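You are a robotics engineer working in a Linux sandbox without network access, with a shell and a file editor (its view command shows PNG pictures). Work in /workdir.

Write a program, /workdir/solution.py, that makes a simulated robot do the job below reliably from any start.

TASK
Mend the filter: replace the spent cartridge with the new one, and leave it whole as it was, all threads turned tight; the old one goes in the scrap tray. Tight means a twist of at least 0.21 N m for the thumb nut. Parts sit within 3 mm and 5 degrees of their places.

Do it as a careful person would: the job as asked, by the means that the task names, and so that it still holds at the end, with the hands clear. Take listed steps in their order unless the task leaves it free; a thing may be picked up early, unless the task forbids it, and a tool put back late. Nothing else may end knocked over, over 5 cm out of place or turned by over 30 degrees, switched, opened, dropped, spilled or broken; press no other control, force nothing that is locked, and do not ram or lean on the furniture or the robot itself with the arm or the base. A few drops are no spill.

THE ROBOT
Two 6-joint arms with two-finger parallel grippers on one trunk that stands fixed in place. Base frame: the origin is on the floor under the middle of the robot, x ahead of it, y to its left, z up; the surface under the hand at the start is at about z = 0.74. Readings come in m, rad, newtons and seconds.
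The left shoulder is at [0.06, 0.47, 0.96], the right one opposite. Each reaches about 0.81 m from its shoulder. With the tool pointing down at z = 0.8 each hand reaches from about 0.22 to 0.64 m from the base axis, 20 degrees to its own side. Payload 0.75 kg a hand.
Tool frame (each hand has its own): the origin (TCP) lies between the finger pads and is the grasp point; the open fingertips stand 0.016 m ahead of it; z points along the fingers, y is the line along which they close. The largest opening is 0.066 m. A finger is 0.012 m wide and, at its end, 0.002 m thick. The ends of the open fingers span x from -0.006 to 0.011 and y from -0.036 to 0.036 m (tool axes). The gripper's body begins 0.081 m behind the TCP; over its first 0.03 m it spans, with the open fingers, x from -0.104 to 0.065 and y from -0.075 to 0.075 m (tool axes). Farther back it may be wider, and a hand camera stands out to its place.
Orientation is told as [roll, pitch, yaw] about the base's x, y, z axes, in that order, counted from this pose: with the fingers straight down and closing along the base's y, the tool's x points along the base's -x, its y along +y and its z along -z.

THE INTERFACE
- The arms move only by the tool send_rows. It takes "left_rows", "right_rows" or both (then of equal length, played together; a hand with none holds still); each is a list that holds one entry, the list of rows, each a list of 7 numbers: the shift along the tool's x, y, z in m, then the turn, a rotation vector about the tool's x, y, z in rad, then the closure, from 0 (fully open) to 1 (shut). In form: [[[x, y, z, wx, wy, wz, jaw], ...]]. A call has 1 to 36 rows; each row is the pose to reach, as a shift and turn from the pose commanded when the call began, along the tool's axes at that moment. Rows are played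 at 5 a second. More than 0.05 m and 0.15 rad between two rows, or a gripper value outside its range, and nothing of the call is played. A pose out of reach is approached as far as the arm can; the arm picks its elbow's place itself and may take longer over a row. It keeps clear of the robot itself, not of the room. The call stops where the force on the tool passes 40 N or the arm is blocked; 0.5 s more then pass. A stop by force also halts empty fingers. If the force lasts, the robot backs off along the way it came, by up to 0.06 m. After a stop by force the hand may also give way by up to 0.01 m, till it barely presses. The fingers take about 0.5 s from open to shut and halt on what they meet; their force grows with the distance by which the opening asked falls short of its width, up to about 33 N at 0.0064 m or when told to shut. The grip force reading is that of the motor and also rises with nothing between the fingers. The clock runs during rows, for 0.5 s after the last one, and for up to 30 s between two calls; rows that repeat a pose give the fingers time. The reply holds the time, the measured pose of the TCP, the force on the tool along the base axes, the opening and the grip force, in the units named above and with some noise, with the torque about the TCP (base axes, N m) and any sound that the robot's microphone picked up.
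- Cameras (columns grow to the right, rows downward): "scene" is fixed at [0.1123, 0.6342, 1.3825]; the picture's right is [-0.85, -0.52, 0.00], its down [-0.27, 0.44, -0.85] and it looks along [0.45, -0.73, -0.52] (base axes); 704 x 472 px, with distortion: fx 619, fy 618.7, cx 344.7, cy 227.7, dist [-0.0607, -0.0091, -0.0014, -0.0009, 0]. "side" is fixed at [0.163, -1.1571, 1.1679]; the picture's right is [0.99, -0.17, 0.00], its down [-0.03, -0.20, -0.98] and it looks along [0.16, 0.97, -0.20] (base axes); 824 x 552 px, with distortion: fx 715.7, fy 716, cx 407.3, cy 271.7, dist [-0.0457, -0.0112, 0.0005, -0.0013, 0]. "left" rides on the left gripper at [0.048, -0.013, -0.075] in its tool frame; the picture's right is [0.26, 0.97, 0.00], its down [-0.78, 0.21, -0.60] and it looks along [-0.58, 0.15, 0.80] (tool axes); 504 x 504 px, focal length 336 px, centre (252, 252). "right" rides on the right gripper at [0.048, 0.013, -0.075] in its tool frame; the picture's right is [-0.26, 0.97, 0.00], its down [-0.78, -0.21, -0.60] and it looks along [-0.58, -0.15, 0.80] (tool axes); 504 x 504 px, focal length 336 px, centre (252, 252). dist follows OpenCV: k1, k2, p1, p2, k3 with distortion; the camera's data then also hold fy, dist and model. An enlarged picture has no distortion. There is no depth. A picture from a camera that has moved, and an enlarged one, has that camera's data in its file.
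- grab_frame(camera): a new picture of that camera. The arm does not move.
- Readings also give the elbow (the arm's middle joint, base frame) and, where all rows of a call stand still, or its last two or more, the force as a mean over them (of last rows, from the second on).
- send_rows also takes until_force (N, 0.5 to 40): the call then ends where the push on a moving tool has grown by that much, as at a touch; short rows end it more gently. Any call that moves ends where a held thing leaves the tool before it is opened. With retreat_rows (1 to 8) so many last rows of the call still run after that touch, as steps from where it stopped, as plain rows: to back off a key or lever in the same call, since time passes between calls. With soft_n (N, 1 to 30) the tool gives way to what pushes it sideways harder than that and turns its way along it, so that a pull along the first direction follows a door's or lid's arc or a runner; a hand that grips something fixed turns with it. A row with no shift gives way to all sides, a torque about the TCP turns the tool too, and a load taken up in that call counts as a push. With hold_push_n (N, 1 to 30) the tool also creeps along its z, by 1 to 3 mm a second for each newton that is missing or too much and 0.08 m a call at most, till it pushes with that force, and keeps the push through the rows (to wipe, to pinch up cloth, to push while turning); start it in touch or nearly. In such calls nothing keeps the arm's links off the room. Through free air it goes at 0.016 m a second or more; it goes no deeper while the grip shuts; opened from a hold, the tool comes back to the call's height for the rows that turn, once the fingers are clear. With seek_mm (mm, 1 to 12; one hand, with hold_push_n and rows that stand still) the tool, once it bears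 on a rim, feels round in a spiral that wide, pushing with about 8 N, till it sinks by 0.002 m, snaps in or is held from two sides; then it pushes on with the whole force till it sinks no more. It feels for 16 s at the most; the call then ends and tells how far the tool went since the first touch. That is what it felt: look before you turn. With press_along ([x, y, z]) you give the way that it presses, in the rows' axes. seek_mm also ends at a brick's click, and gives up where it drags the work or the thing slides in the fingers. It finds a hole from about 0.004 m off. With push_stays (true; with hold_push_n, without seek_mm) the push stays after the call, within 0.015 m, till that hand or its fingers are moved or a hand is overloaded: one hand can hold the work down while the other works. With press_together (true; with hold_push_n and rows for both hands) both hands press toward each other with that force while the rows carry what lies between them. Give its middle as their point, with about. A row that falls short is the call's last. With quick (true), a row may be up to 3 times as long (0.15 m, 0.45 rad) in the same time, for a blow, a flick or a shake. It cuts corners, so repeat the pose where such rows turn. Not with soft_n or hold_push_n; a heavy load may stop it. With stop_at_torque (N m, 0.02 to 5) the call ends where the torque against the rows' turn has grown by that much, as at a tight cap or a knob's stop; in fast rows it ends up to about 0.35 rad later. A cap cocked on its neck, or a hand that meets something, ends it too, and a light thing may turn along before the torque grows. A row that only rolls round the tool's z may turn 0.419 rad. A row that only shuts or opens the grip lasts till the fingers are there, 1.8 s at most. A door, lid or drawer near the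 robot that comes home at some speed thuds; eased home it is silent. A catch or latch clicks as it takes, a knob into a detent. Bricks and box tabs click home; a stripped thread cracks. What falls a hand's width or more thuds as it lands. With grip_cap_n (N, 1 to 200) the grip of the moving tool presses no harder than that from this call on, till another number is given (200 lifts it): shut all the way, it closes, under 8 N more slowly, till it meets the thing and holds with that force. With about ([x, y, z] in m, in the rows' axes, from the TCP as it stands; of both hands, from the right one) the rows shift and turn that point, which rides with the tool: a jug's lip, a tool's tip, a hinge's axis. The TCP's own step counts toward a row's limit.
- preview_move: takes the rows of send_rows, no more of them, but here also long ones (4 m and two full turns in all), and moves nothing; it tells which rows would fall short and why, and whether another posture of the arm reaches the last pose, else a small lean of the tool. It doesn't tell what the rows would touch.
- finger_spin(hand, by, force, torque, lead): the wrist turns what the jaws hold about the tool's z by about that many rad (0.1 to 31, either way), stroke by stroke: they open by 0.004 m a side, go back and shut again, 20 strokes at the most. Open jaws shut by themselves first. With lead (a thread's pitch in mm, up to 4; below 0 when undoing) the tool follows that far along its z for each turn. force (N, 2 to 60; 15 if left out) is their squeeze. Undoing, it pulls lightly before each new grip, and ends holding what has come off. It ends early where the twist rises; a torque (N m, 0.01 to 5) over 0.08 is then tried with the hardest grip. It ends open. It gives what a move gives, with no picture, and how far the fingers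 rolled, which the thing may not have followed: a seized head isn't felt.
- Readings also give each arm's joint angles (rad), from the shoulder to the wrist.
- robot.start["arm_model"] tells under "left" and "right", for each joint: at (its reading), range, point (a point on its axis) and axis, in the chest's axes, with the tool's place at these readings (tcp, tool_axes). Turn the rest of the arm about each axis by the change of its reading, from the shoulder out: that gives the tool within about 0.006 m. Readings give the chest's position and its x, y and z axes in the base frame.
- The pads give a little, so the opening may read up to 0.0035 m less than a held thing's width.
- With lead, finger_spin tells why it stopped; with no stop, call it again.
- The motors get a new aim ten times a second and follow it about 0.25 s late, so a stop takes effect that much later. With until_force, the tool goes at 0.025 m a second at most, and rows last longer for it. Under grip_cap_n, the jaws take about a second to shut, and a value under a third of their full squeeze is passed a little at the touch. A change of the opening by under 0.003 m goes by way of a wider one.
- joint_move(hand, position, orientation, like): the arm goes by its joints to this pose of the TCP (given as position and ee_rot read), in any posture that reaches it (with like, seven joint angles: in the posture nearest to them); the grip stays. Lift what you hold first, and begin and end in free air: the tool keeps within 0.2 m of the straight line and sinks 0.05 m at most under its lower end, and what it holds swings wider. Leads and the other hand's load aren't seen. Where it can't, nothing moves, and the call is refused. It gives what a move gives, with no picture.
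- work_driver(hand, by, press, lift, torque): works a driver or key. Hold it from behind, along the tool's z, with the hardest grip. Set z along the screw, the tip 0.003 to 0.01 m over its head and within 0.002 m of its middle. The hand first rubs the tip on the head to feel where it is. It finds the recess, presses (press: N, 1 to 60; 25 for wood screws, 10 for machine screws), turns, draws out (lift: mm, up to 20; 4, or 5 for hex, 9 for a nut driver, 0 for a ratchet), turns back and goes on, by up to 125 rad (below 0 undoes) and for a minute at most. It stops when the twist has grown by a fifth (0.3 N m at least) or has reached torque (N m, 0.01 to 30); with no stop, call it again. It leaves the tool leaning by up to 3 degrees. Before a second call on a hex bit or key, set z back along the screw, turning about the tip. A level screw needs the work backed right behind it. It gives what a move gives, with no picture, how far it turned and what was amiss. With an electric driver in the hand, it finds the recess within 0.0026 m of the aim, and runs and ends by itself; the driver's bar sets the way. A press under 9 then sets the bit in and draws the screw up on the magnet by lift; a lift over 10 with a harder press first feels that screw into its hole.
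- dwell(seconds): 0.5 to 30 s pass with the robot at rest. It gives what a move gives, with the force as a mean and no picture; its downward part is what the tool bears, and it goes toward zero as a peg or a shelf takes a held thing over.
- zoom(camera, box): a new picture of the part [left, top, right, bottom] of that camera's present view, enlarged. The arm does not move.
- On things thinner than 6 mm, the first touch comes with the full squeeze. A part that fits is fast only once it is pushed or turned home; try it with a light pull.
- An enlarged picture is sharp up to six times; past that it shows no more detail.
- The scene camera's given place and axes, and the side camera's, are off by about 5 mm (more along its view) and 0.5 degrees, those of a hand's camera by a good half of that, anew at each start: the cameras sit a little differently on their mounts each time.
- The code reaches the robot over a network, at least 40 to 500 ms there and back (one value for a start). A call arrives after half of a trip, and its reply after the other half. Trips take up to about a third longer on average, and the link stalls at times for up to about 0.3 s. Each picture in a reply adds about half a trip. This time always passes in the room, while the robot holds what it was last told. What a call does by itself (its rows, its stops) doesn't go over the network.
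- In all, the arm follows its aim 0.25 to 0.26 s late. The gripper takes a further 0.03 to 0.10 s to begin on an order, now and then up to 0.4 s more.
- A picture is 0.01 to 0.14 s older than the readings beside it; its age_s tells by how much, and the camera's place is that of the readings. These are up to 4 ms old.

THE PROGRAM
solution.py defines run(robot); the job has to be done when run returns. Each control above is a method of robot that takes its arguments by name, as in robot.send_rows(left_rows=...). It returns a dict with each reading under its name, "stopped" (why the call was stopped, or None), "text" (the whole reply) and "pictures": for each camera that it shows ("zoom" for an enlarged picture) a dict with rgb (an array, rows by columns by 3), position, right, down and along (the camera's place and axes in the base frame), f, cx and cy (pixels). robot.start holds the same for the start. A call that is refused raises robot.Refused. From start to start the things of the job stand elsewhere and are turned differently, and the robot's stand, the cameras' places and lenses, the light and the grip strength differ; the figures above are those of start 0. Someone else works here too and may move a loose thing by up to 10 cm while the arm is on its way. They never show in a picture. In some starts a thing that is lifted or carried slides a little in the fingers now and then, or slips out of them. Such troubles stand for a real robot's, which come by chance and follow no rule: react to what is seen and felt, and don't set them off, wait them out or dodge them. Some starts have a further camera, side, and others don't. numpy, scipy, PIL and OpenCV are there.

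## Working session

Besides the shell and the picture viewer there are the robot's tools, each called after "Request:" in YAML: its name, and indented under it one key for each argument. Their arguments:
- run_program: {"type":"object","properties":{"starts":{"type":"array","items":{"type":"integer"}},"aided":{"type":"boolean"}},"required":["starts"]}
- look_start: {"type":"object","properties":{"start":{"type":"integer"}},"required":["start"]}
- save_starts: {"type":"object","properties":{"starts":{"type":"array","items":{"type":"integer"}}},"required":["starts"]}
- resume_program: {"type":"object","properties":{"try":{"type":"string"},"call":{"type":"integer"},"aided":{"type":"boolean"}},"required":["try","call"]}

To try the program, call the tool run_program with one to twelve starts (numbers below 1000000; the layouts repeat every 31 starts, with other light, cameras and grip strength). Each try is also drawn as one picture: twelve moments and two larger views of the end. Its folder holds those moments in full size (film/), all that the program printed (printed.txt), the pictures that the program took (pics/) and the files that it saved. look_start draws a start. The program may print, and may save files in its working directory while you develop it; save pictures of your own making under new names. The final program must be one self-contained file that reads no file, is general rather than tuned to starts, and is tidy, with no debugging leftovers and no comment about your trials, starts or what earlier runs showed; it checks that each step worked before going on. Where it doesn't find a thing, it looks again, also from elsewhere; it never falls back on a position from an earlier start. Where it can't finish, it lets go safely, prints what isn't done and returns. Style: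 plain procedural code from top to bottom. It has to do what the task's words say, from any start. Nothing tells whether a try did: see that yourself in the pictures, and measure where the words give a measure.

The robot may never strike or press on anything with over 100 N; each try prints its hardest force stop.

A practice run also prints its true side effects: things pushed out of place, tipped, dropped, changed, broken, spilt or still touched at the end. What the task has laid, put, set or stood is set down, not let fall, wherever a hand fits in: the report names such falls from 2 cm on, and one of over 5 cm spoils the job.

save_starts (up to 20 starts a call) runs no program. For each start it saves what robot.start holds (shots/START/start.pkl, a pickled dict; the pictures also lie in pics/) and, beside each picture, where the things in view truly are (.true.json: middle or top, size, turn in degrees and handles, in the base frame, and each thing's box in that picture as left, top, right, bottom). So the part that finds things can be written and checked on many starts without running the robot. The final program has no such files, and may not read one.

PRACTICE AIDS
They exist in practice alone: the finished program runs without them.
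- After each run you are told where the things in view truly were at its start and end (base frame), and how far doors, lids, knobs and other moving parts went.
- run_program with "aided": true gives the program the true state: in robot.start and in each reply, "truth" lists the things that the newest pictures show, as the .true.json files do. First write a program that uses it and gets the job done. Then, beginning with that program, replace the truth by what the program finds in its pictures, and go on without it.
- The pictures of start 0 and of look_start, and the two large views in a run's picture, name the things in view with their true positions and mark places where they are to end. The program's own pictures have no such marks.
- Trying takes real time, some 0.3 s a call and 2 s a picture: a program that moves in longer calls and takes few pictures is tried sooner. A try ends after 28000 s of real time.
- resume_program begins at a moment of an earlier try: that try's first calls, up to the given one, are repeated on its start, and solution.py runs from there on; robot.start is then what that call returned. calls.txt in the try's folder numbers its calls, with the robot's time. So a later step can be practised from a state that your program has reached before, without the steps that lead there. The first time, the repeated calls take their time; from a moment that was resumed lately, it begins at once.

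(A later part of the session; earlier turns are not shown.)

```bash
cd /workdir && cat src/e_look.py
```

```text
# ---------------------------------------------------------------- looking

# Doubt about an arm's six joint offsets and its shift, before and after it has first seen the filter.
FIRST_DOUBT = np.array([0.012, 0.012, 0.012, 0.03, 0.03, 0.045, 0.015, 0.015, 0.003])
LATER_DOUBT = np.array([0.003, 0.003, 0.003, 0.008, 0.008, 0.008, 0.002, 0.002, 0.002])


def calibrate_mount(S, hand):
    """Finds from the open fingers how the camera really sits on the hand."""
    arm = S[hand]
    picture = prepare(S['robot'].grab_frame(camera=hand)['pictures'][hand])
    T, match, _ = fit(picture, arm['read'], finger_shape(), np.diag([0.003] * 3 + [0.002] * 3), tries=4)
    print('mount', hand, mm(between(arm['read'], T)), round(match, 2))  #D
    if match > arm.get('mount match', 0.4):
        arm['mount'], arm['mount match'] = inverse(T) @ arm['read'], match
    return match


def photo(S, hand):
    """A picture from a hand, with the camera's corrected pose and the fingers masked."""
    arm = S[hand]
    picture = prepare(S['robot'].grab_frame(camera=hand)['pictures'][hand])
    picture['on tool'] = arm['mount'] @ inverse(forward(arm, arm['q'])[0]) @ picture['pose']
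    picture['pose'] = true_pose(arm) @ picture['on tool']
    for side in (1, -1):
        corners = (FINGER_HULL + [0, (arm['width'] - OPENING) / 2, 0]) * [1, side, 1]
        pixels = project(picture, apply(inverse(picture['on tool']), corners))
        hull = cv2.convexHull(np.clip(pixels, -3e4, 3e4).astype(np.int32))
        cv2.fillConvexPoly(picture['masked'], hull, 1)
        cv2.polylines(picture['masked'], [hull], True, 1, 5)
    return picture


def covers(S, *ignored):
    """What may hide an edge: the solids of all known things but the ignored ones."""
    return [(T, SHAPES[name]['solids']) for name, T in S['at'].items() if name not in ignored]


def locate_hand(S, hand, picture, doubt=LATER_DOUBT):
    """Corrects the arm's error from where the filter shows in its picture. Tells whether it did."""
    arm, base = S[hand], S['at']['base']

    def apparent(error):
        return picture['pose'] @ inverse(true_pose(arm, error=error) @ picture['on tool']) @ base

    A = np.stack([between(base, apparent(arm['error'] + e)) / 1e-5 for e in 1e-5 * np.eye(9)], 1) * doubt
    T, match, count = fit(picture, base, assembled(S['mounted']), np.linalg.cholesky(A @ A.T),
                          covers(S, 'base', *S['mounted']), tries=5 if doubt is FIRST_DOUBT else 2)
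    before = true_pose(arm)  #D
    good = match > 0.33 and count > 100
    if good:
        for _ in range(3):
            arm['error'] = arm['error'] + doubt * (np.linalg.pinv(A) @ between(apparent(arm['error']), T))
        picture['pose'] = true_pose(arm) @ picture['on tool']
    print('  hand', hand, 'fix', mm(miss(true_pose(arm), before)), 'match %.2f' % match, count); show(S, picture, 'locate')  #D
    return good


def outlook(arm, angle):
    """A pose high over the table, turned by angle from straight ahead toward the robot's middle."""
    shoulder = arm['points'][1]
    ahead = np.array([np.cos(angle), -np.sign(shoulder[1]) * np.sin(angle), 0])
    return tool_pose(arm, shoulder * [1, 1, 0] + 0.3 * ahead + UP * (TABLE + 0.29), -0.15)


def sight(S, hand, tilt, doubt=LATER_DOUBT):
    """Brings an empty hand to a view of the filter and corrects the arm's error there."""
    arm, foot = S[hand], S['at']['base'][:3, 3]
    ahead = turn(UP * heading(arm, foot))[:, 0]
    for back, height in ((0.04, 0.2), (0.09, 0.24), (0.14, 0.22)):
        back += 0.05 * (doubt is FIRST_DOUBT) + 0.9 * height * np.tan(min(tilt, 0.7))
        travel(S, hand, tool_pose(arm, foot - back * ahead + UP * height, min(tilt, 0.7)))
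        if locate_hand(S, hand, photo(S, hand), doubt):
            return
    raise Unfinished('the %s hand cannot make out the filter' % hand)


def spot_filter(S, picture):
    """Takes the filter's place from a picture, if it shows there."""
    spread = np.diag([0.008, 0.008, 0.004, 0.025, 0.025, 0.15])
    fits = [fit(picture, pose(place, turn(UP * yaw)), assembled(S['mounted']), spread, tries=1)
            for place, _ in candidates(picture, 'base', count=2) for yaw in np.arange(-1.2, 1.8, 0.4)]
    T, match, count = max(fits, key=lambda result: result[1] * result[2], default=(None, 0, 0))
    print('filter', T if T is None else mm(T[:3, 3]), round(match, 2), count)  #D
    if match < 0.38 or count < 200:
        return False
    eye, ray = picture['pose'][:3, 3], T[:3, 3] - picture['pose'][:3, 3]
    S['at']['base'] = pose(eye + ray * (TABLE - eye[2]) / ray[2], turn(UP * np.arctan2(T[1, 0], T[0, 0])))
    for name, z in S['mounted'].items():
        S['at'][name] = shifted(S['at']['base'], UP * z)
    return True


def find_filter(S):
    if spot_filter(S, prepare(S['robot'].grab_frame(camera='scene')['pictures']['scene'])):
        return
    for hand in HANDS:
        for angle in (0.6, 1.0, 0.2):
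            travel(S, hand, outlook(S[hand], angle))
            if spot_filter(S, photo(S, hand)):
                return
        park(S, hand)
    raise Unfinished('the filter was not found')


def measure(S, picture, name, expected, doubt):
    """The pose of a part that stands within about doubt of where it is expected, or None."""
    spread = np.diag([doubt, doubt, 0.003, 0.015, 0.015, 1e-4])
    T, match, count = fit(picture, expected, SHAPES[name], spread, covers(S, name), tries=2)
    print('  see', name, mm(miss(T, expected))[:5], 'match %.2f' % match, count)  #D
    off = between(expected, T)
    if match < 0.36 or count < 40 or abs(off[2]) > 0.012 or np.linalg.norm(off[3:]) > 0.1:
        return None
    return pose(T[:3, 3])


def spot_thing(S, picture, name):
    """Takes the place of a thing that stands on the table from a picture, if it shows there."""
    allowed = np.linalg.norm(GRID - S['at']['base'][:3, 3], axis=2) > 0.05
    if name in S['at']:
        allowed &= np.linalg.norm((GRID - S['at'][name][:3, 3])[..., :2], axis=2) < (0.13 if name == 'nut' else 1)
    for place, score in candidates(picture, name, allowed):
        print('  candidate', name, mm(place), round(score, 2))  #D
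        T = (pose(place) if score > 0.85 else None) if name == 'tray' else measure(S, picture, name, pose(place), 0.006)
        if T is not None:
            S['at'][name] = at_height(T, TABLE)
            return True
    return False


def survey(S, hand, wanted=None):
    """Looks over a hand's side of the table: notes where it is bare, and finds what is wanted.

    With one thing wanted the look ends as soon as that is found.
    """
    arm = S[hand]
    angles = [1.0, 0.6, 0.2]
    if wanted in S['at']:
        angles.sort(key=lambda angle: abs(angle - abs(heading(arm, S['at'][wanted][:3, 3]))))
    for angle in angles:
        travel(S, hand, outlook(arm, angle))
        picture = photo(S, hand)
        S['bare'] |= on_grid(picture, colour_maps(picture)['table'], 0, 0.0) > 0.5
        names = [wanted] if wanted else [name for name in ('new', 'tray') if name not in S['at']]
        found = [name for name in names if spot_thing(S, picture, name)]
        show(S, picture, 'survey')  #D
        if wanted in found:
            return True
    return False


def find(S, hand, name):
    """Finds a thing on the table anew, with this hand's camera or else with the other's."""
    for looker in (hand, OTHER[hand]):
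        found = survey(S, looker, name)
        if looker != hand:
            park(S, looker)
        if found:
            return
        park(S, looker)
    raise Unfinished('the %s was not found' % NAMES[name])


def park(S, hand):
    travel(S, hand, outlook(S[hand], 0.5))


def free_spot(S, hand, needs):
    """A bare place within the hand's reach that keeps the needed distances from other things."""
    arm, foot = S[hand], S['at']['base'][:3, 3]
    bare = cv2.morphologyEx(S['bare'].astype(np.uint8), cv2.MORPH_CLOSE, np.ones((3, 3), np.uint8))
    room = cv2.distanceTransform(bare, cv2.DIST_L2, 5) * GRID_STEP
    span = np.linalg.norm(GRID[..., :2] - arm['points'][1, :2], axis=2)
    margins = [1.5 * (room - 0.065), span - 0.28, 3 * (0.56 - span)]
    margins += [np.linalg.norm((GRID - S['at'][name][:3, 3])[..., :2], axis=2) - need for name, need in needs.items()]
    score = np.minimum(np.min(margins, 0), 0.015) - 0.05 * np.linalg.norm(GRID - foot, axis=2)
    best = np.unravel_index(score.argmax(), score.shape)
    print('spot', mm(GRID[best] - foot), 'margins', mm([m[best] for m in margins])); LOG.append(dict(kind='bare', bare=S['bare'].copy(), spot=GRID[best]))  #D
    if room[best] < 0.04:
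        raise Unfinished('there is no free place on the table')
    return GRID[best]
```

```bash
cd /workdir && cat src/f_hand.py src/g_job.py
```

```text
# ---------------------------------------------------------------- handling

PAD_AHEAD = 0.007       # from the TCP to the middle of the pads
CARRY = 0.167           # height of a carried part's foot over the table
# For each part the heights of its foot at which it has to slip over something on its way down.
LEDGES = {'new': (ROD_TIP, 0.040), 'bell': (0.124, 0.054, 0.038), 'nut': (ROD_TIP,)}


def grasp_pose(arm, name, foot, tilt):
    T = tool_pose(arm, foot + UP * SHAPES[name]['pad'], tilt) @ pose([0, 0, -PAD_AHEAD])
    return within_reach(arm, T, foot + UP * SHAPES[name]['pad'])


def holding(arm, foot):
    """The tool's pose that has the held part upright, as far as the arm reaches, on a given foot."""
    T = pose(foot) @ inverse(arm['grip'])
    for _ in range(2):
        yaw = heading(arm, T[:3, 3]) - np.arctan2(-T[0, 1], T[1, 1])
        T = pose(foot, turn(UP * yaw)) @ pose(-foot) @ T
    return within_reach(arm, T, foot)


def best_hand(S, name, *places):
    """The hand that carries a part between the places with the least tilt, and that tilt."""
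    top = UP * (CARRY + SHAPES[name]['pad'] + PAD_AHEAD)
    tilts = {hand: max(least_tilt(S[hand], place + top) for place in places) for hand in HANDS}
    hand = min(HANDS, key=lambda h: (tilts[h], gap(S[h]['points'][1], places[0])))
    return hand, max(tilts[hand], 0.15)


def has_hold(arm, name):
    return -0.006 < arm['width'] - 2 * SHAPES[name]['radius'] < 0.003


def take_hold(S, hand, name, foot):
    """Notes that the shut fingers hold a part, which they have centred between them."""
    arm = S[hand]
    tool = true_pose(arm)
    across = tool[:3, 1]
    foot = foot - across * (across @ (foot + UP * SHAPES[name]['pad'] - tool[:3, 3]))
    arm['grip'] = inverse(tool) @ pose(foot, turn(UP * np.arctan2(-across[0], across[1])))
    arm['holds'] = name
    S['mounted'].pop(name, None)


def check_grip(S, hand):
    """Makes sure that the part is still held, and measures how it now sits in the fingers."""
    arm = S[hand]
    name = arm['holds']
    if not has_hold(arm, name):
        arm['holds'] = None
        show(S, photo(S, hand), 'lost')  #D
        raise Slipped(name)
    picture = photo(S, hand)
    spread = np.diag([0.002, 0.0007, 0.003, 0.015, 0.04, 1e-4])
    spread[:2, 3:5] = SHAPES[name]['pad'] * np.array([[0, -spread[4, 4]], [spread[3, 3], 0]])
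    for widen in (1, 3):
        T, match, count = fit(picture, S['at'][name], SHAPES[name], spread * widen, tries=2)
        print('  grip', name, mm(between(S['at'][name], T))[:5], 'match %.2f' % match, count, 'w %.4f' % arm['width'])  #D
        if match > 0.36:
            arm['grip'], S['at'][name] = inverse(true_pose(arm)) @ T, T
            break
    show(S, picture, 'grip'); tell(S, name)  #D
    return picture


def close_in(S, hand, name, tilt):
    """Brings the open fingers round a part, looking at each stage. Tells whether it was there."""
    arm = S[hand]
    for away, doubt in ((0.03, 0.008), (0.03, 0.004), (0.0, 0.002)):
        foot = S['at'][name][:3, 3]
        goal = shifted(grasp_pose(arm, name, foot, tilt) @ pose([0, 0, -away]), UP * away)
        if doubt > 0.005:
            travel(S, hand, goal)
        elif away and gap(goal[:3, 3], true_pose(arm)[:3, 3]) < 0.003:
            continue
        else:
            settle(S, hand, goal, 0.002, 2)
        picture = photo(S, hand)
        seen = measure(S, picture, name, S['at'][name], doubt)
        show(S, picture, name)  #D
        if seen is None:
            return False
        S['at'][name] = seen
    settle(S, hand, grasp_pose(arm, name, S['at'][name][:3, 3], tilt), 0.002, 2)
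    return True


def pick(S, hand, name, tilt):
    """Takes a part, wherever it stands, and lifts it straight up to the carrying height."""
    arm = S[hand]
    for _ in range(4):
        if close_in(S, hand, name, tilt):
            foot = S['at'][name][:3, 3]
            set_jaw(S, hand, 1.0)
            if has_hold(arm, name):
                take_hold(S, hand, name, foot)
                tell(S, name)  #D
                move(S, hand, holding(arm, np.r_[foot[:2], TABLE + CARRY]), pace=0.015)
                check_grip(S, hand)
                return
            set_jaw(S, hand, 0.0)
        if name in S['mounted']:
            S['at'][name] = shifted(S['at']['base'], UP * S['mounted'][name])
            sight(S, hand, tilt)
        else:
            find(S, hand, name)
    raise Unfinished('the %s could not be picked up' % NAMES[name])


def carry(S, hand, place):
    """Carries the held part to above a place."""
    move(S, hand, holding(S[hand], np.r_[place[:2], TABLE + CARRY]), pace=0.02)
    return check_grip(S, hand)


def let_go(S, hand, tilt=None):
    """Opens the fingers, draws them off the part and measures where that stands."""
    arm = S[hand]
    name, arm['holds'] = arm['holds'], None
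    S['at'][name] = pose(S['at'][name][:3, 3])
    set_jaw(S, hand, 0.0)
    move(S, hand, shifted(true_pose(arm) @ pose([0, 0, -0.025]), UP * 0.03), pace=0.015)
    picture = photo(S, hand)
    seen = measure(S, picture, name, S['at'][name], 0.004)
    show(S, picture, 'left ' + name); tell(S, name)  #D
    return seen


def set_down(S, hand, place):
    """Stands the held part on a place."""
    arm = S[hand]
    name = arm['holds']
    carry(S, hand, place)
    move(S, hand, holding(arm, place + UP * 0.025), pace=0.02)
    check_grip(S, hand)
    move(S, hand, holding(arm, place - UP * 0.002), pace=0.006)
    print('  down', mm(S['at'][name][:3, 3] - place), np.round(arm['wrench'], 2))  #D
    seen = let_go(S, hand)
    if seen is not None:
        S['at'][name] = seen
    return seen is not None


def lower_past(S, hand, ledge, end):
    """Lowers the held part along the rod from just over a ledge to the height end.

    Where it comes down on the ledge instead, it is lifted and tried a little to the side.
    """
    arm, axis = S[hand], S['at']['base'][:3, 3]
    name = arm['holds']
    asides = [np.zeros(3)] * 2 + list(ring(0.0018, 0.0, 5)) + list(ring(0.0034, 0.0, 8))
    for aside in asides:
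        move(S, hand, holding(arm, axis + aside + UP * (ledge + 0.007)), pace=0.012)
        check_grip(S, hand)
        settle(S, hand, holding(arm, axis + aside + UP * (ledge + 0.007)))
        move(S, hand, holding(arm, axis + aside + UP * end), pace=0.004)
        height = S['at'][name][2, 3] - TABLE
        print('  past', name, ledge, mm(S['at'][name][:3, 3] - axis), np.round(arm['wrench'], 2)); tell(S, name)  #D
        if height < ledge - 0.005:
            return
    raise Unfinished('the %s does not go on' % NAMES[name])


def put_on(S, hand):
    """Takes the held part down the rod as far as it goes."""
    name = S[hand]['holds']
    carry(S, hand, S['at']['base'][:3, 3])
    for ledge in LEDGES[name]:
        lower_past(S, hand, ledge, ledge - 0.012)


def seat(S, hand):
    """Presses the held part home, lets go and makes sure that it sits at its height."""
    arm, axis = S[hand], S['at']['base'][:3, 3]
    name = arm['holds']
    move(S, hand, holding(arm, axis + UP * (SEAT[name] - 0.008)), pace=0.004)
    print('  seat', name, mm(S['at'][name][:3, 3] - axis), np.round(arm['wrench'], 2))  #D
    move(S, hand, holding(arm, axis + UP * SEAT[name]), pace=0.004)
    seen = let_go(S, hand)
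    S['mounted'][name] = SEAT[name]
    S['at'][name] = shifted(S['at']['base'], UP * SEAT[name])
    return seen is not None and abs(seen[2, 3] - TABLE - SEAT[name]) < 0.004


# ---------------------------------------------------------------- the thumb nut

STROKE = 2.7            # the wrist rolls from this angle on one side to the same on the other
LOOSE = 0.3             # the jaw's closure between strokes
TURNING_HEIGHT = 0.159  # of the TCP over the table; the pads stay on the nut's head all along the thread


def turning_pose(S, hand):
    position = S['at']['base'][:3, 3] + UP * TURNING_HEIGHT
    return within_reach(S[hand], tool_pose(S[hand], position, 0.0), position - UP * PAD_AHEAD)


def reach_for_nut(S, hand):
    """Sets the open fingers round the nut on the rod, the wrist's axis along the rod."""
    for rise in (0.03, 0.0):
        goal = shifted(turning_pose(S, hand), UP * rise)
        if rise:
            travel(S, hand, goal)
        settle(S, hand, goal, 0.002)
        locate_hand(S, hand, photo(S, hand))
    settle(S, hand, turning_pose(S, hand), 0.001, 4)


def regrip(S, hand, rise, angle, push):
    """Opens, rolls the wrist to an angle, shuts, and leads the command up by push."""
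    arm = S[hand]
    back = angle + arm['aim'][5]
    steps = [(rise, 0, arm['jaw']), (rise, 0, LOOSE)] + [(rise, a, LOOSE) for a in sweep(0, back)]
    roll(S, hand, steps + [(rise, back, LOOSE), (rise, back, 1.0), (rise + push, back, 1.0)])
    if not has_hold(arm, 'nut'):
        raise Unfinished('the fingers missed the thumb nut')


def unscrew(S, hand):
    """Undoes the nut under a light pull until that pull lifts it, and takes it off the rod."""
    arm, axis, pull = S[hand], S['at']['base'][:3, 3], 0.011
    reach_for_nut(S, hand)
    for stroke in range(16):
        regrip(S, hand, -pull if stroke else 0.0, STROKE, pull)
        gripped_at = true_pose(arm)[2, 3]
        roll(S, hand, [(0, a, 1.0) for a in sweep(0, -2 * STROKE)] + [(0, -2 * STROKE, 1.0)] * 2)
        print('  undo', stroke, mm(true_pose(arm)[:3, 3] - axis), mm(gripped_at - TABLE), 'w %.4f' % arm['width'], np.round(arm['wrench'], 2)); tell(S, 'nut')  #D
        if arm['wrench'][2] > -5.0:
            break
    else:
        raise Unfinished('the thumb nut does not come off')
    tool = true_pose(arm)
    rolled = pose(np.zeros(3), turn([0, 0, -arm['q'][5]]))
    move(S, hand, shifted(tool, UP * 0.028), pace=0.006)
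    roll(S, hand, [(0, a, 1.0) for a in sweep(0, arm['aim'][5])])
    take_hold(S, hand, 'nut', true_pose(arm)[:3, 3] - UP * 0.02)
    check_grip(S, hand)


def screw(S, hand):
    """Runs the nut down the thread and tightens it. Returns the twist that it then stands."""
    arm, axis, push = S[hand], S['at']['base'][:3, 3], 0.006
    arm['holds'] = None
    for stroke in range(14):
        if stroke:
            regrip(S, hand, push if stroke > 1 else 0.006, -STROKE, -push)
        end = STROKE + arm['aim'][5]
        stopped = roll(S, hand, [(0, a, 1.0) for a in sweep(0, end)], stop_at_torque=0.12, grip_cap_n=15)
        print('  on', stroke, mm(true_pose(arm)[:3, 3] - axis), 'q7 %.2f' % arm['q'][5], 'w %.4f' % arm['width'], np.round(arm['wrench'], 2)); tell(S, 'nut')  #D
        if stopped:
            break
    else:
        raise Unfinished('the thumb nut does not run down')
    mark(S, 'snug')  #D
    roll(S, hand, [(0, 0, 1.0)] * 4, grip_cap_n=200)
    for _ in range(25):
        print('  tight', mm(true_pose(arm)[:3, 3] - axis), 'q7 %.3f' % arm['q'][5], 'w %.4f' % arm['width'], np.round(arm['wrench'], 2)); tell(S, 'nut')  #D
        if arm['wrench'][5] > 0.33:
            break
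        roll(S, hand, [(0, 0.04, 1.0)] * 3)
    twist = arm['wrench'][5]
    set_jaw(S, hand, 0.0)
    return twist


# ---------------------------------------------------------------- the job

def prepare_arms(S):
    start = S['robot'].start
    for hand in HANDS:
        S[hand] = make_arm(start, hand)
    note(S, start)
    for hand in HANDS:
        swing(S, hand, outlook(S[hand], 0.5))
        calibrate_mount(S, hand)


def look_round(S):
    find_filter(S)
    first = best_hand(S, 'nut', S['at']['base'][:3, 3])[0]
    for hand in (OTHER[first], first):
        sight(S, hand, 0.05, FIRST_DOUBT)
        calibrate_mount(S, hand)
        locate_hand(S, hand, photo(S, hand))
        print(mm(S[hand]['error']))  #D
        survey(S, hand)
        if hand != first:
            park(S, hand)
    for name in ('new', 'tray'):
        if name not in S['at']:
            find(S, first, name)
    print({k: mm(T[:3, 3]) for k, T in S['at'].items()})  #D


def take_turn(S, hand):
    if S.get('working') not in (None, hand):
        park(S, OTHER[hand])
    S['working'] = hand


def remove_nut(S):
    hand = best_hand(S, 'nut', S['at']['base'][:3, 3])[0]
    take_turn(S, hand)
    place = free_spot(S, hand, {'base': 0.16, 'new': 0.15, 'tray': 0.16})
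    unscrew(S, hand)
    set_down(S, hand, place)


def remove_bell(S):
    foot = S['at']['base'][:3, 3]
    hand = best_hand(S, 'bell', foot)[0]
    take_turn(S, hand)
    place = free_spot(S, hand, {'base': 0.13, 'new': 0.12, 'tray': 0.14, 'nut': 0.085})
    tilt = best_hand(S, 'bell', foot, place)[1]
    sight(S, hand, tilt)
    pick(S, hand, 'bell', tilt)
    set_down(S, hand, place)


def scrap_spent(S):
    hand, tilt = best_hand(S, 'spent', S['at']['base'][:3, 3], S['at']['tray'][:3, 3])
    take_turn(S, hand)
    find(S, hand, 'tray')
    sight(S, hand, tilt)
    pick(S, hand, 'spent', tilt)
    set_down(S, hand, S['at']['tray'][:3, 3] + UP * 0.004)


def fit_part(S, name):
    hand, tilt = best_hand(S, name, S['at']['base'][:3, 3], S['at'][name][:3, 3])
    take_turn(S, hand)
    sight(S, hand, tilt)
    pick(S, hand, name, tilt)
    put_on(S, hand)
    print('seated', seat(S, hand))  #D


def fit_nut(S):
    hand = best_hand(S, 'nut', S['at']['base'][:3, 3])[0]
    take_turn(S, hand)
    sight(S, hand, 0.0)
    pick(S, hand, 'nut', 0.0)
    put_on(S, hand)
    mark(S, 'nut_on')  #D
    print('twist', screw(S, hand))  #D
    park(S, hand)


def job(robot):
    S = {'robot': robot, 'at': {}, 'mounted': {name: SEAT[name] for name in ('spent', 'bell', 'nut')},
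         'bare': np.zeros(GRID.shape[:2], bool)}
    prepare_arms(S)
    for k, step in enumerate([look_round, remove_nut, remove_bell, scrap_spent, lambda S: fit_part(S, 'new'), lambda S: fit_part(S, 'bell'), fit_nut]):
        step(S)
        mark(S, 'step%d' % k)  #D


def run(robot):
    try: job(Counter(robot))
    finally: pickle.dump(LOG, open('log.pkl', 'wb'))
```

```bash
cd /workdir && ls runs | tail -12 && cat mv.py && cut -c1-200 runs/012_start8/printed.txt | head -220
```

```text
008_start12
008_start3
008_start8
009_start8
010_start8
011_start8
012_start0
012_start1
012_start18
012_start4
012_start5
012_start8
from lib import *
run=sys.argv[1]; t0=float(sys.argv[2]); t1=float(sys.argv[3])
for e in pickle.load(open(f'runs/{run}/log.pkl','rb')):
    if e.get('kind')=='move' and t0<=e['t']<=t1: print(e['t'],e['hand'][0],'q',np.round(e['q'],3),'q-aim',np.round((e['q']-e['aim'])*1e3),'w',np.round(e['w'],2),'%.4f'%e['width'],e['stopped'] or '')
mount left [-1.9, -0.6, 3.4, 0.4, -0.1, -0.6] 0.82
mount right [0.8, -1.9, 0.2, -0.4, 0.6, 1.2] 0.8
filter [427.3, 68.2, 737.4] 0.46 481
  hand right fix [-7.7, -5.6, 0.5, -6.3, 24.4, -27.0] match 0.57 443
mount right [-0.0, -1.7, 0.1, -1.2, 0.3, 2.3] 0.88
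  hand right fix [0.3, 0.9, 0.1, 1.7, 0.4, -0.8] match 0.56 442
[-1.4, -1.0, 0.9, 17.0, 17.7, 26.3, -3.2, -3.1, 0.5]
  candidate new [300.0, 155.0, 740.0] 0.76
  see new [-3.4, 2.5, 0.9, -2.7, -0.1] match 0.77 227
  candidate tray [425.0, -137.5, 740.0] 0.9
  hand left fix [-7.9, 6.5, 1.8, -13.2, 42.3, 30.5] match 0.57 451
mount left [-2.5, -0.7, 3.0, 0.2, -0.0, -0.4] 0.89
  hand left fix [0.4, -0.4, 0.3, -0.4, -0.3, -0.4] match 0.56 451
[-2.3, -2.6, 0.0, 41.5, 20.5, 15.6, 0.2, 7.7, 1.0]
{'base': [426.2, 70.6, 740.0], 'spent': [426.2, 70.6, 770.0], 'bell': [426.2, 70.6, 770.0], 'nut': [426.2, 70.6, 874.0], 'new': [296.6, 157.5, 740.0], 'tray': [425.0, -137.5, 740.0]}
== mark step0 call 26 t 30.4
spot [43.8, 169.4, 0.0] margins [22.5, 190.1, 269.7, 15.0, 42.1, 220.2]
  hand left fix [1.3, -0.9, -0.5, -0.7, -0.3, 2.0] match 0.52 420
  hand left fix [0.2, -0.3, -0.7, 1.8, 0.8, 0.3] match 0.51 378
  undo 0 [-0.2, -0.4, 158.2] 156.7 w 0.0284 [ 2.070e+00 -1.930e+00 -1.153e+01 -3.000e-01  6.000e-02 -1.000e-02]
      TRUE nut [0.0, 0.0, 146.0] yaw -141.0 tilt 0 mine-true [0.0, 0.0, -1.5] t 47.5
  undo 1 [-0.0, -0.6, 156.7] 154.1 w 0.0286 [  5.42  -5.85 -11.    -0.24   0.1   -0.05]
      TRUE nut [0.0, 0.0, 147.0] yaw 173.0 tilt 0 mine-true [0.0, 0.0, -2.5] t 56.5
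  undo 2 [-0.4, 0.8, 155.7] 153.5 w 0.0287 [ 1.22e+00 -1.58e+00 -1.24e+01 -7.00e-02  2.00e-02 -1.00e-02]
      TRUE nut [0.0, 0.0, 148.0] yaw 129.0 tilt 0 mine-true [0.0, 0.0, -3.5] t 65.4
  undo 3 [-0.1, -0.2, 151.7] 151.0 w 0.0281 [ 2.38e+00 -2.33e+00 -1.78e+01 -2.50e-01 -1.00e-02 -5.00e-02]
      TRUE nut [0.0, 0.0, 149.0] yaw 79.0 tilt 0 mine-true [0.0, 0.0, -4.5] t 74.8
  undo 4 [-0.1, -0.3, 152.2] 151.7 w 0.0290 [  8.04  -8.33 -14.84  -0.28   0.29  -0.06]
      TRUE nut [0.0, 0.0, 150.0] yaw 29.0 tilt 0 mine-true [0.0, 0.0, -5.5] t 84.2
  undo 5 [-0.4, 0.0, 153.8] 153.1 w 0.0293 [  3.92  -3.1  -12.37  -0.21   0.    -0.06]
      TRUE nut [0.0, 0.0, 151.0] yaw -23.0 tilt 0 mine-true [0.0, 0.0, -6.5] t 93.2
  undo 6 [-0.5, 0.1, 158.2] 152.6 w 0.0294 [ 1.83 -1.64 -2.74 -0.1  -0.1  -0.02]
      TRUE nut [-1.0, 0.0, 156.0] yaw -75.0 tilt 1 mine-true [1.0, 0.0, -11.5] t 102.7
  grip nut [-2.7, 0.0, -2.6, -0.5, -7.8] match 0.03 112 w 0.0294
  grip nut [-13.7, -0.2, 1.5, -9.4, 7.6] match 0.20 114 w 0.0294
      TRUE nut [-1.0, 1.0, 180.0] yaw 130.0 tilt 3 mine-true [1.0, -1.0, -35.5] t 107.0
  grip nut [-0.4, 0.1, 7.4, -7.6, 36.3] match 0.78 72 w 0.0294
      TRUE nut [42.0, 171.0, 185.0] yaw 148.0 tilt 3 mine-true [1.8, -0.6, 0.0] t 110.5
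  grip nut [-0.2, -0.1, 0.3, -4.4, 2.9] match 0.64 72 w 0.0294
      TRUE nut [42.0, 169.0, 34.0] yaw 148.0 tilt 1 mine-true [1.7, -0.5, -0.0] t 113.6
  down [-0.9, 0.2, 4.2] [-7.6   5.   11.5  -0.09  0.21 -0.14]
  see nut [0.5, 1.3, -4.4, -1.1, -0.8] match 0.67 128
      TRUE nut [42.0, 171.0, 10.0] yaw 147.0 tilt 0 mine-true [1.0, -1.4, 4.7] t 119.7
== mark step1 call 57 t 119.7
spot [-121.2, -80.6, 0.0] margins [15.0, 258.9, 63.3, 15.5, 47.7, 35.1, 215.6]
  hand left fix [-1.6, 1.1, 0.5, -1.2, -3.1, -3.2] match 0.58 422
  see bell [-0.3, 0.3, 0.5, 0.1, -3.4] match 0.61 224
  see bell [-0.6, 0.3, 0.4, -0.3, -1.4] match 0.62 180
      TRUE bell [1.0, -1.0, 82.0] yaw -93.0 tilt 0 mine-true [-2.0, 1.6, 0.9] t 132.1
  grip bell [-0.0, -0.1, 0.3, -2.1, -1.2] match 0.59 168 w 0.0569
      TRUE bell [1.0, -1.0, 215.0] yaw -93.0 tilt 0 mine-true [-1.6, 1.6, 0.9] t 135.4
  grip bell [-0.0, -0.2, -0.4, -0.6, 0.6] match 0.67 168 w 0.0568
      TRUE bell [-119.0, -83.0, 217.0] yaw -109.0 tilt 0 mine-true [-3.0, 2.0, 0.7] t 138.6
  grip bell [0.1, -0.3, 0.3, -0.8, -0.1] match 0.67 165 w 0.0568
      TRUE bell [-118.0, -81.0, 76.0] yaw -108.0 tilt 0 mine-true [-2.8, 2.0, 1.3] t 141.8
  down [-0.4, -0.9, 1.3] [-0.3   0.    2.7   0.07  0.11 -0.04]
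  see bell [0.4, -0.1, -0.2, -1.3, 1.5] match 0.65 230
      TRUE bell [-119.0, -83.0, 52.0] yaw -108.0 tilt 0 mine-true [-2.6, 1.5, 1.3] t 147.9
== mark step2 call 75 t 147.9
  candidate tray [421.3, -166.2, 740.0] 0.82
  candidate tray [425.0, -135.0, 740.0] 0.91
  hand right fix [-1.5, -2.3, 0.0, 0.2, -5.6, 0.6] match 0.58 404
  see spent [-1.8, -1.2, 1.7, 10.1, -7.1] match 0.75 253
  see spent [-0.7, -0.0, 0.1, 8.4, -5.5] match 0.70 276
      TRUE spent [0.0, 0.0, 77.0] yaw -90.0 tilt 0 mine-true [-2.5, -1.3, 1.8] t 168.5
  grip spent [-0.5, -0.5, 0.2, -2.8, -6.4] match 0.76 235 w 0.0448
      TRUE spent [2.0, 2.0, 213.0] yaw -90.0 tilt 0 mine-true [-2.4, -3.0, 1.8] t 171.9
  grip spent [-0.1, 0.1, -0.0, 0.5, 0.6] match 0.77 235 w 0.0448
      TRUE spent [1.0, -206.0, 212.0] yaw -103.0 tilt 0 mine-true [-2.5, -2.5, 1.2] t 175.7
  grip spent [0.2, 0.2, -0.1, -0.3, -0.4] match 0.71 235 w 0.0448
      TRUE spent [1.0, -205.0, 72.0] yaw -104.0 tilt 0 mine-true [-2.6, -1.4, 1.3] t 178.9
  down [1.5, 1.5, 1.1] [ 0.5   0.   -0.6   0.01  0.03 -0.01]
  see spent [0.7, -0.1, -0.6, 5.7, -6.8] match 0.70 281
      TRUE spent [3.0, -203.0, 51.0] yaw -104.0 tilt 0 mine-true [-2.7, -1.1, 1.1] t 185.0
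== mark step3 call 98 t 185.0
  hand left fix [-0.1, 0.3, 1.5, -1.2, 0.8, 1.9] match 0.64 379
  see new [-1.9, 3.1, 2.0, -12.1, -10.5] match 0.58 326
  see new [-0.7, 0.6, 0.4, -3.5, -3.8] match 0.58 324
      TRUE new [-130.0, 89.0, 47.0] yaw -7.0 tilt 0 mine-true [-2.3, 1.6, 2.4] t 199.2
  grip new [0.8, 0.2, -0.1, 3.1, -10.4] match 0.59 234 w 0.0450
      TRUE new [-131.0, 89.0, 215.0] yaw -8.0 tilt 0 mine-true [-0.6, 2.1, 2.2] t 202.8
  grip new [-0.4, 0.0, 0.1, -1.1, 3.3] match 0.63 234 w 0.0450
      TRUE new [1.0, -1.0, 209.0] yaw -2.0 tilt 1 mine-true [-1.8, 1.1, 2.4] t 206.2
  grip new [-0.0, 0.3, 0.2, -0.3, 0.7] match 0.63 232 w 0.0450
      TRUE new [2.0, -1.0, 198.0] yaw -2.0 tilt 1 mine-true [-1.7, 1.4, 2.9] t 208.0
  past new 0.151 [-1.5, 2.7, 135.6] [ 1.   -0.7  -1.5   0.    0.02  0.  ]
      TRUE new [0.0, 1.0, 180.0] yaw -2.0 tilt 1 mine-true [-1.0, 1.5, 2.5] t 215.4
  grip new [-0.0, 0.2, -0.1, 0.4, -0.5] match 0.64 234 w 0.0450
      TRUE new [1.0, -2.0, 89.0] yaw -2.0 tilt 0 mine-true [-1.9, 1.6, 2.6] t 218.4
  past new 0.04 [0.0, 0.3, 32.6] [-0.3  -0.9   8.8   0.19  0.31  0.03]
      TRUE new [1.0, -1.0, 77.0] yaw -2.0 tilt 1 mine-true [-1.1, 1.3, 2.6] t 225.8
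  seat new [1.1, -1.0, 32.6] [-3.2   3.2  11.9   0.25  0.13  0.  ]
  see new [-1.8, 1.6, -0.8, -5.7, -6.6] match 0.66 274
      TRUE new [0.0, 0.0, 77.0] yaw -2.0 tilt 0 mine-true [0.7, -0.4, 3.1] t 233.0
seated True
== mark step4 call 127 t 233.0
  hand left fix [0.2, -0.8, -0.1, 4.4, 1.6, 0.7] match 0.60 408
  see bell [0.0, 0.1, 1.2, 1.5, 2.3] match 0.65 230
  see bell [-0.4, -0.1, 0.6, 0.6, 2.8] match 0.64 194
      TRUE bell [-118.0, -84.0, 53.0] yaw -108.0 tilt 0 mine-true [-3.6, 2.5, 1.9] t 243.0
  grip bell [1.1, -0.6, 0.7, -2.5, 0.4] match 0.68 166 w 0.0566
      TRUE bell [-119.0, -84.0, 214.0] yaw -108.0 tilt 0 mine-true [-2.1, 1.6, 2.7] t 246.7
  grip bell [-0.1, 0.3, -0.2, 0.4, -0.3] match 0.58 166 w 0.0566
      TRUE bell [2.0, 1.0, 220.0] yaw -92.0 tilt 0 mine-true [-1.6, 1.0, 2.2] t 249.9
  grip bell [0.0, 0.3, 0.1, 0.3, 0.3] match 0.59 167 w 0.0566
      TRUE bell [-1.0, -1.0, 180.0] yaw -93.0 tilt 0 mine-true [-1.9, 1.2, 2.0] t 252.3
  past bell 0.124 [-2.2, 1.2, 110.0] [-0.4  -0.8  -1.4   0.06  0.09 -0.01]
      TRUE bell [0.0, 0.0, 160.0] yaw -93.0 tilt 0 mine-true [-1.8, 1.0, 2.0] t 256.5
  grip bell [0.2, 0.1, 0.3, 0.3, -1.0] match 0.60 166 w 0.0566
      TRUE bell [1.0, 0.0, 108.0] yaw -92.0 tilt 0 mine-true [-1.6, 1.0, 2.4] t 258.9
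  past bell 0.054 [-0.8, 0.5, 39.0] [ 1.2  -2.4  -1.4   0.02  0.05  0.01]
      TRUE bell [1.0, -1.0, 88.0] yaw -92.0 tilt 1 mine-true [-1.5, 1.3, 3.0] t 263.0
  grip bell [1.5, -0.1, -0.1, 0.5, -18.7] match 0.57 167 w 0.0566
      TRUE bell [1.0, -1.0, 91.0] yaw -92.0 tilt 1 mine-true [-1.8, 0.8, 2.4] t 264.6
  past bell 0.038 [-0.2, -0.2, 32.2] [-3.80e+00  4.80e+00  1.01e+01  4.00e-02  1.80e-01  1.00e-02]
      TRUE bell [1.0, -1.0, 82.0] yaw -92.0 tilt 0 mine-true [-1.2, 0.8, 2.2] t 268.7
  seat bell [0.0, -0.6, 32.1] [-5.40e+00  5.80e+00  1.22e+01  1.50e-01  2.90e-01  1.00e-02]
  see bell [-0.3, 0.7, -0.5, 4.4, -0.3] match 0.60 225
      TRUE bell [1.0, 0.0, 82.0] yaw -92.0 tilt 0 mine-true [-1.6, -0.1, 2.2] t 275.9
seated True
== mark step5 call 155 t 275.9
  hand left fix [0.3, 0.1, -1.4, -1.5, -2.8, -0.8] match 0.60 405
  see nut [-0.6, 0.8, 0.7, 1.6, -1.9] match 0.68 128
  see nut [-0.1, -0.1, 0.3, 0.7, -2.2] match 0.53 128
      TRUE nut [42.0, 171.0, 11.0] yaw 147.0 tilt 1 mine-true [0.8, 0.6, 0.3] t 288.1
  grip nut [-0.6, 0.1, -0.1, 6.8, 1.2] match 0.76 76 w 0.0305
      TRUE nut [42.0, 171.0, 176.0] yaw 147.0 tilt 1 mine-true [0.9, 1.0, 0.6] t 291.9
  grip nut [0.4, 0.3, 0.0, 3.2, -1.7] match 0.63 76 w 0.0305
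      TRUE nut [-2.0, 0.0, 178.0] yaw 128.0 tilt 1 mine-true [-0.9, 0.8, 0.8] t 295.4
  grip nut [0.0, -0.4, 0.2, 2.8, 1.2] match 0.59 75 w 0.0305
      TRUE nut [0.0, 0.0, 167.0] yaw 129.0 tilt 1 mine-true [-1.4, 0.9, 0.2] t 297.2
  past nut 0.151 [-0.8, 0.4, 142.0] [ 1.4  -1.4   6.6   0.11  0.16  0.05]
      TRUE nut [0.0, 0.0, 152.0] yaw 128.0 tilt 0 mine-true [-0.8, 0.4, 0.5] t 301.3
== mark nut_on call 171 t 301.3
  on 0 [-0.8, 0.6, 161.0] q7 -2.69 w 0.0309 [-1.1   0.7   3.7   0.17 -0.05  0.02]
      TRUE nut [0.0, 0.0, 151.0] yaw -25.0 tilt 0 mine-true [-0.8, 0.4, 1.5] t 303.3
  on 1 [-0.0, 0.4, 162.4] q7 -2.69 w 0.0309 [ 0.5  -0.6   8.3   0.21  0.14  0.04]
      TRUE nut [0.0, 0.0, 150.0] yaw 27.0 tilt 0 mine-true [-0.8, 0.4, 2.5] t 312.6
  on 2 [2.4, -0.3, 164.6] q7 -2.69 w 0.0290 [ 2.   -1.5   1.4   0.12 -0.01  0.05]
      TRUE nut [0.0, 0.0, 149.0] yaw 93.0 tilt 0 mine-true [-0.8, 0.4, 3.5] t 323.1
  on 3 [-0.2, 0.5, 165.7] q7 -2.69 w 0.0290 [ 0.    0.   10.4   0.33  0.11  0.05]
      TRUE nut [0.0, 0.0, 148.0] yaw 139.0 tilt 0 mine-true [-0.8, 0.4, 4.5] t 332.3
  on 4 [0.2, 0.3, 165.7] q7 -2.69 w 0.0292 [-1.6   1.    2.1   0.13  0.12  0.04]
      TRUE nut [0.0, 0.0, 147.0] yaw -175.0 tilt 0 mine-true [-0.8, 0.4, 5.5] t 341.9
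  on 5 [0.4, 0.4, 165.0] q7 -2.69 w 0.0289 [-2.2   1.3   3.6   0.14  0.16  0.01]
      TRUE nut [0.0, 0.0, 146.0] yaw -130.0 tilt 0 mine-true [-0.8, 0.4, 6.5] t 351.9
  on 6 [0.1, 0.4, 165.5] q7 -2.69 w 0.0290 [-1.8   2.8   3.2  -0.02  0.2   0.06]
      TRUE nut [0.0, 0.0, 145.0] yaw -85.0 tilt 0 mine-true [-0.8, 0.4, 7.5] t 361.1
STOP stopped in row 9 (left hand): the torque grew by the amount asked; the commanded pose is now the measured one 369.4
  on 7 [-1.4, 1.8, 166.7] q7 -0.09 w 0.0293 [-0.8   1.    0.   -0.11 -0.08 -0.26]
      TRUE nut [0.0, 0.0, 144.0] yaw 102.0 tilt 0 mine-true [-0.8, 0.4, 8.5] t 369.4
== mark snug call 186 t 369.4
  tight [-1.5, 1.8, 166.7] q7 -0.084 w 0.0292 [ 1.8  -1.26  1.08 -0.11  0.2  -0.24]
      TRUE nut [0.0, 0.0, 144.0] yaw 103.0 tilt 0 mine-true [-0.8, 0.4, 8.5] t 370.7
  tight [-1.5, 1.8, 166.7] q7 -0.082 w 0.0292 [ 2.2  -2.52  2.1   0.12  0.08  0.1 ]
      TRUE nut [0.0, 0.0, 144.0] yaw 103.0 tilt 0 mine-true [-0.8, 0.4, 8.5] t 371.9
  tight [-1.5, 1.8, 166.6] q7 -0.111 w 0.0287 [ 1.61 -2.98  2.14  0.16  0.02  0.22]
      TRUE nut [0.0, 0.0, 144.0] yaw 103.0 tilt 0 mine-true [-0.8, 0.4, 8.5] t 373.1
  tight [-1.6, 2.0, 166.6] q7 -0.140 w 0.0286 [-0.55  0.11 -1.01  0.17  0.09  0.31]
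      TRUE nut [0.0, 0.0, 144.0] yaw 103.0 tilt 0 mine-true [-0.8, 0.4, 8.5] t 374.3
  tight [-1.5, 1.8, 166.6] q7 -0.173 w 0.0286 [ 0.92 -2.05  1.41 -0.08  0.    0.39]
      TRUE nut [0.0, 0.0, 144.0] yaw 102.0 tilt 0 mine-true [-0.8, 0.4, 8.5] t 375.5
twist 0.39
== mark step6 call 195 t 383.1
```

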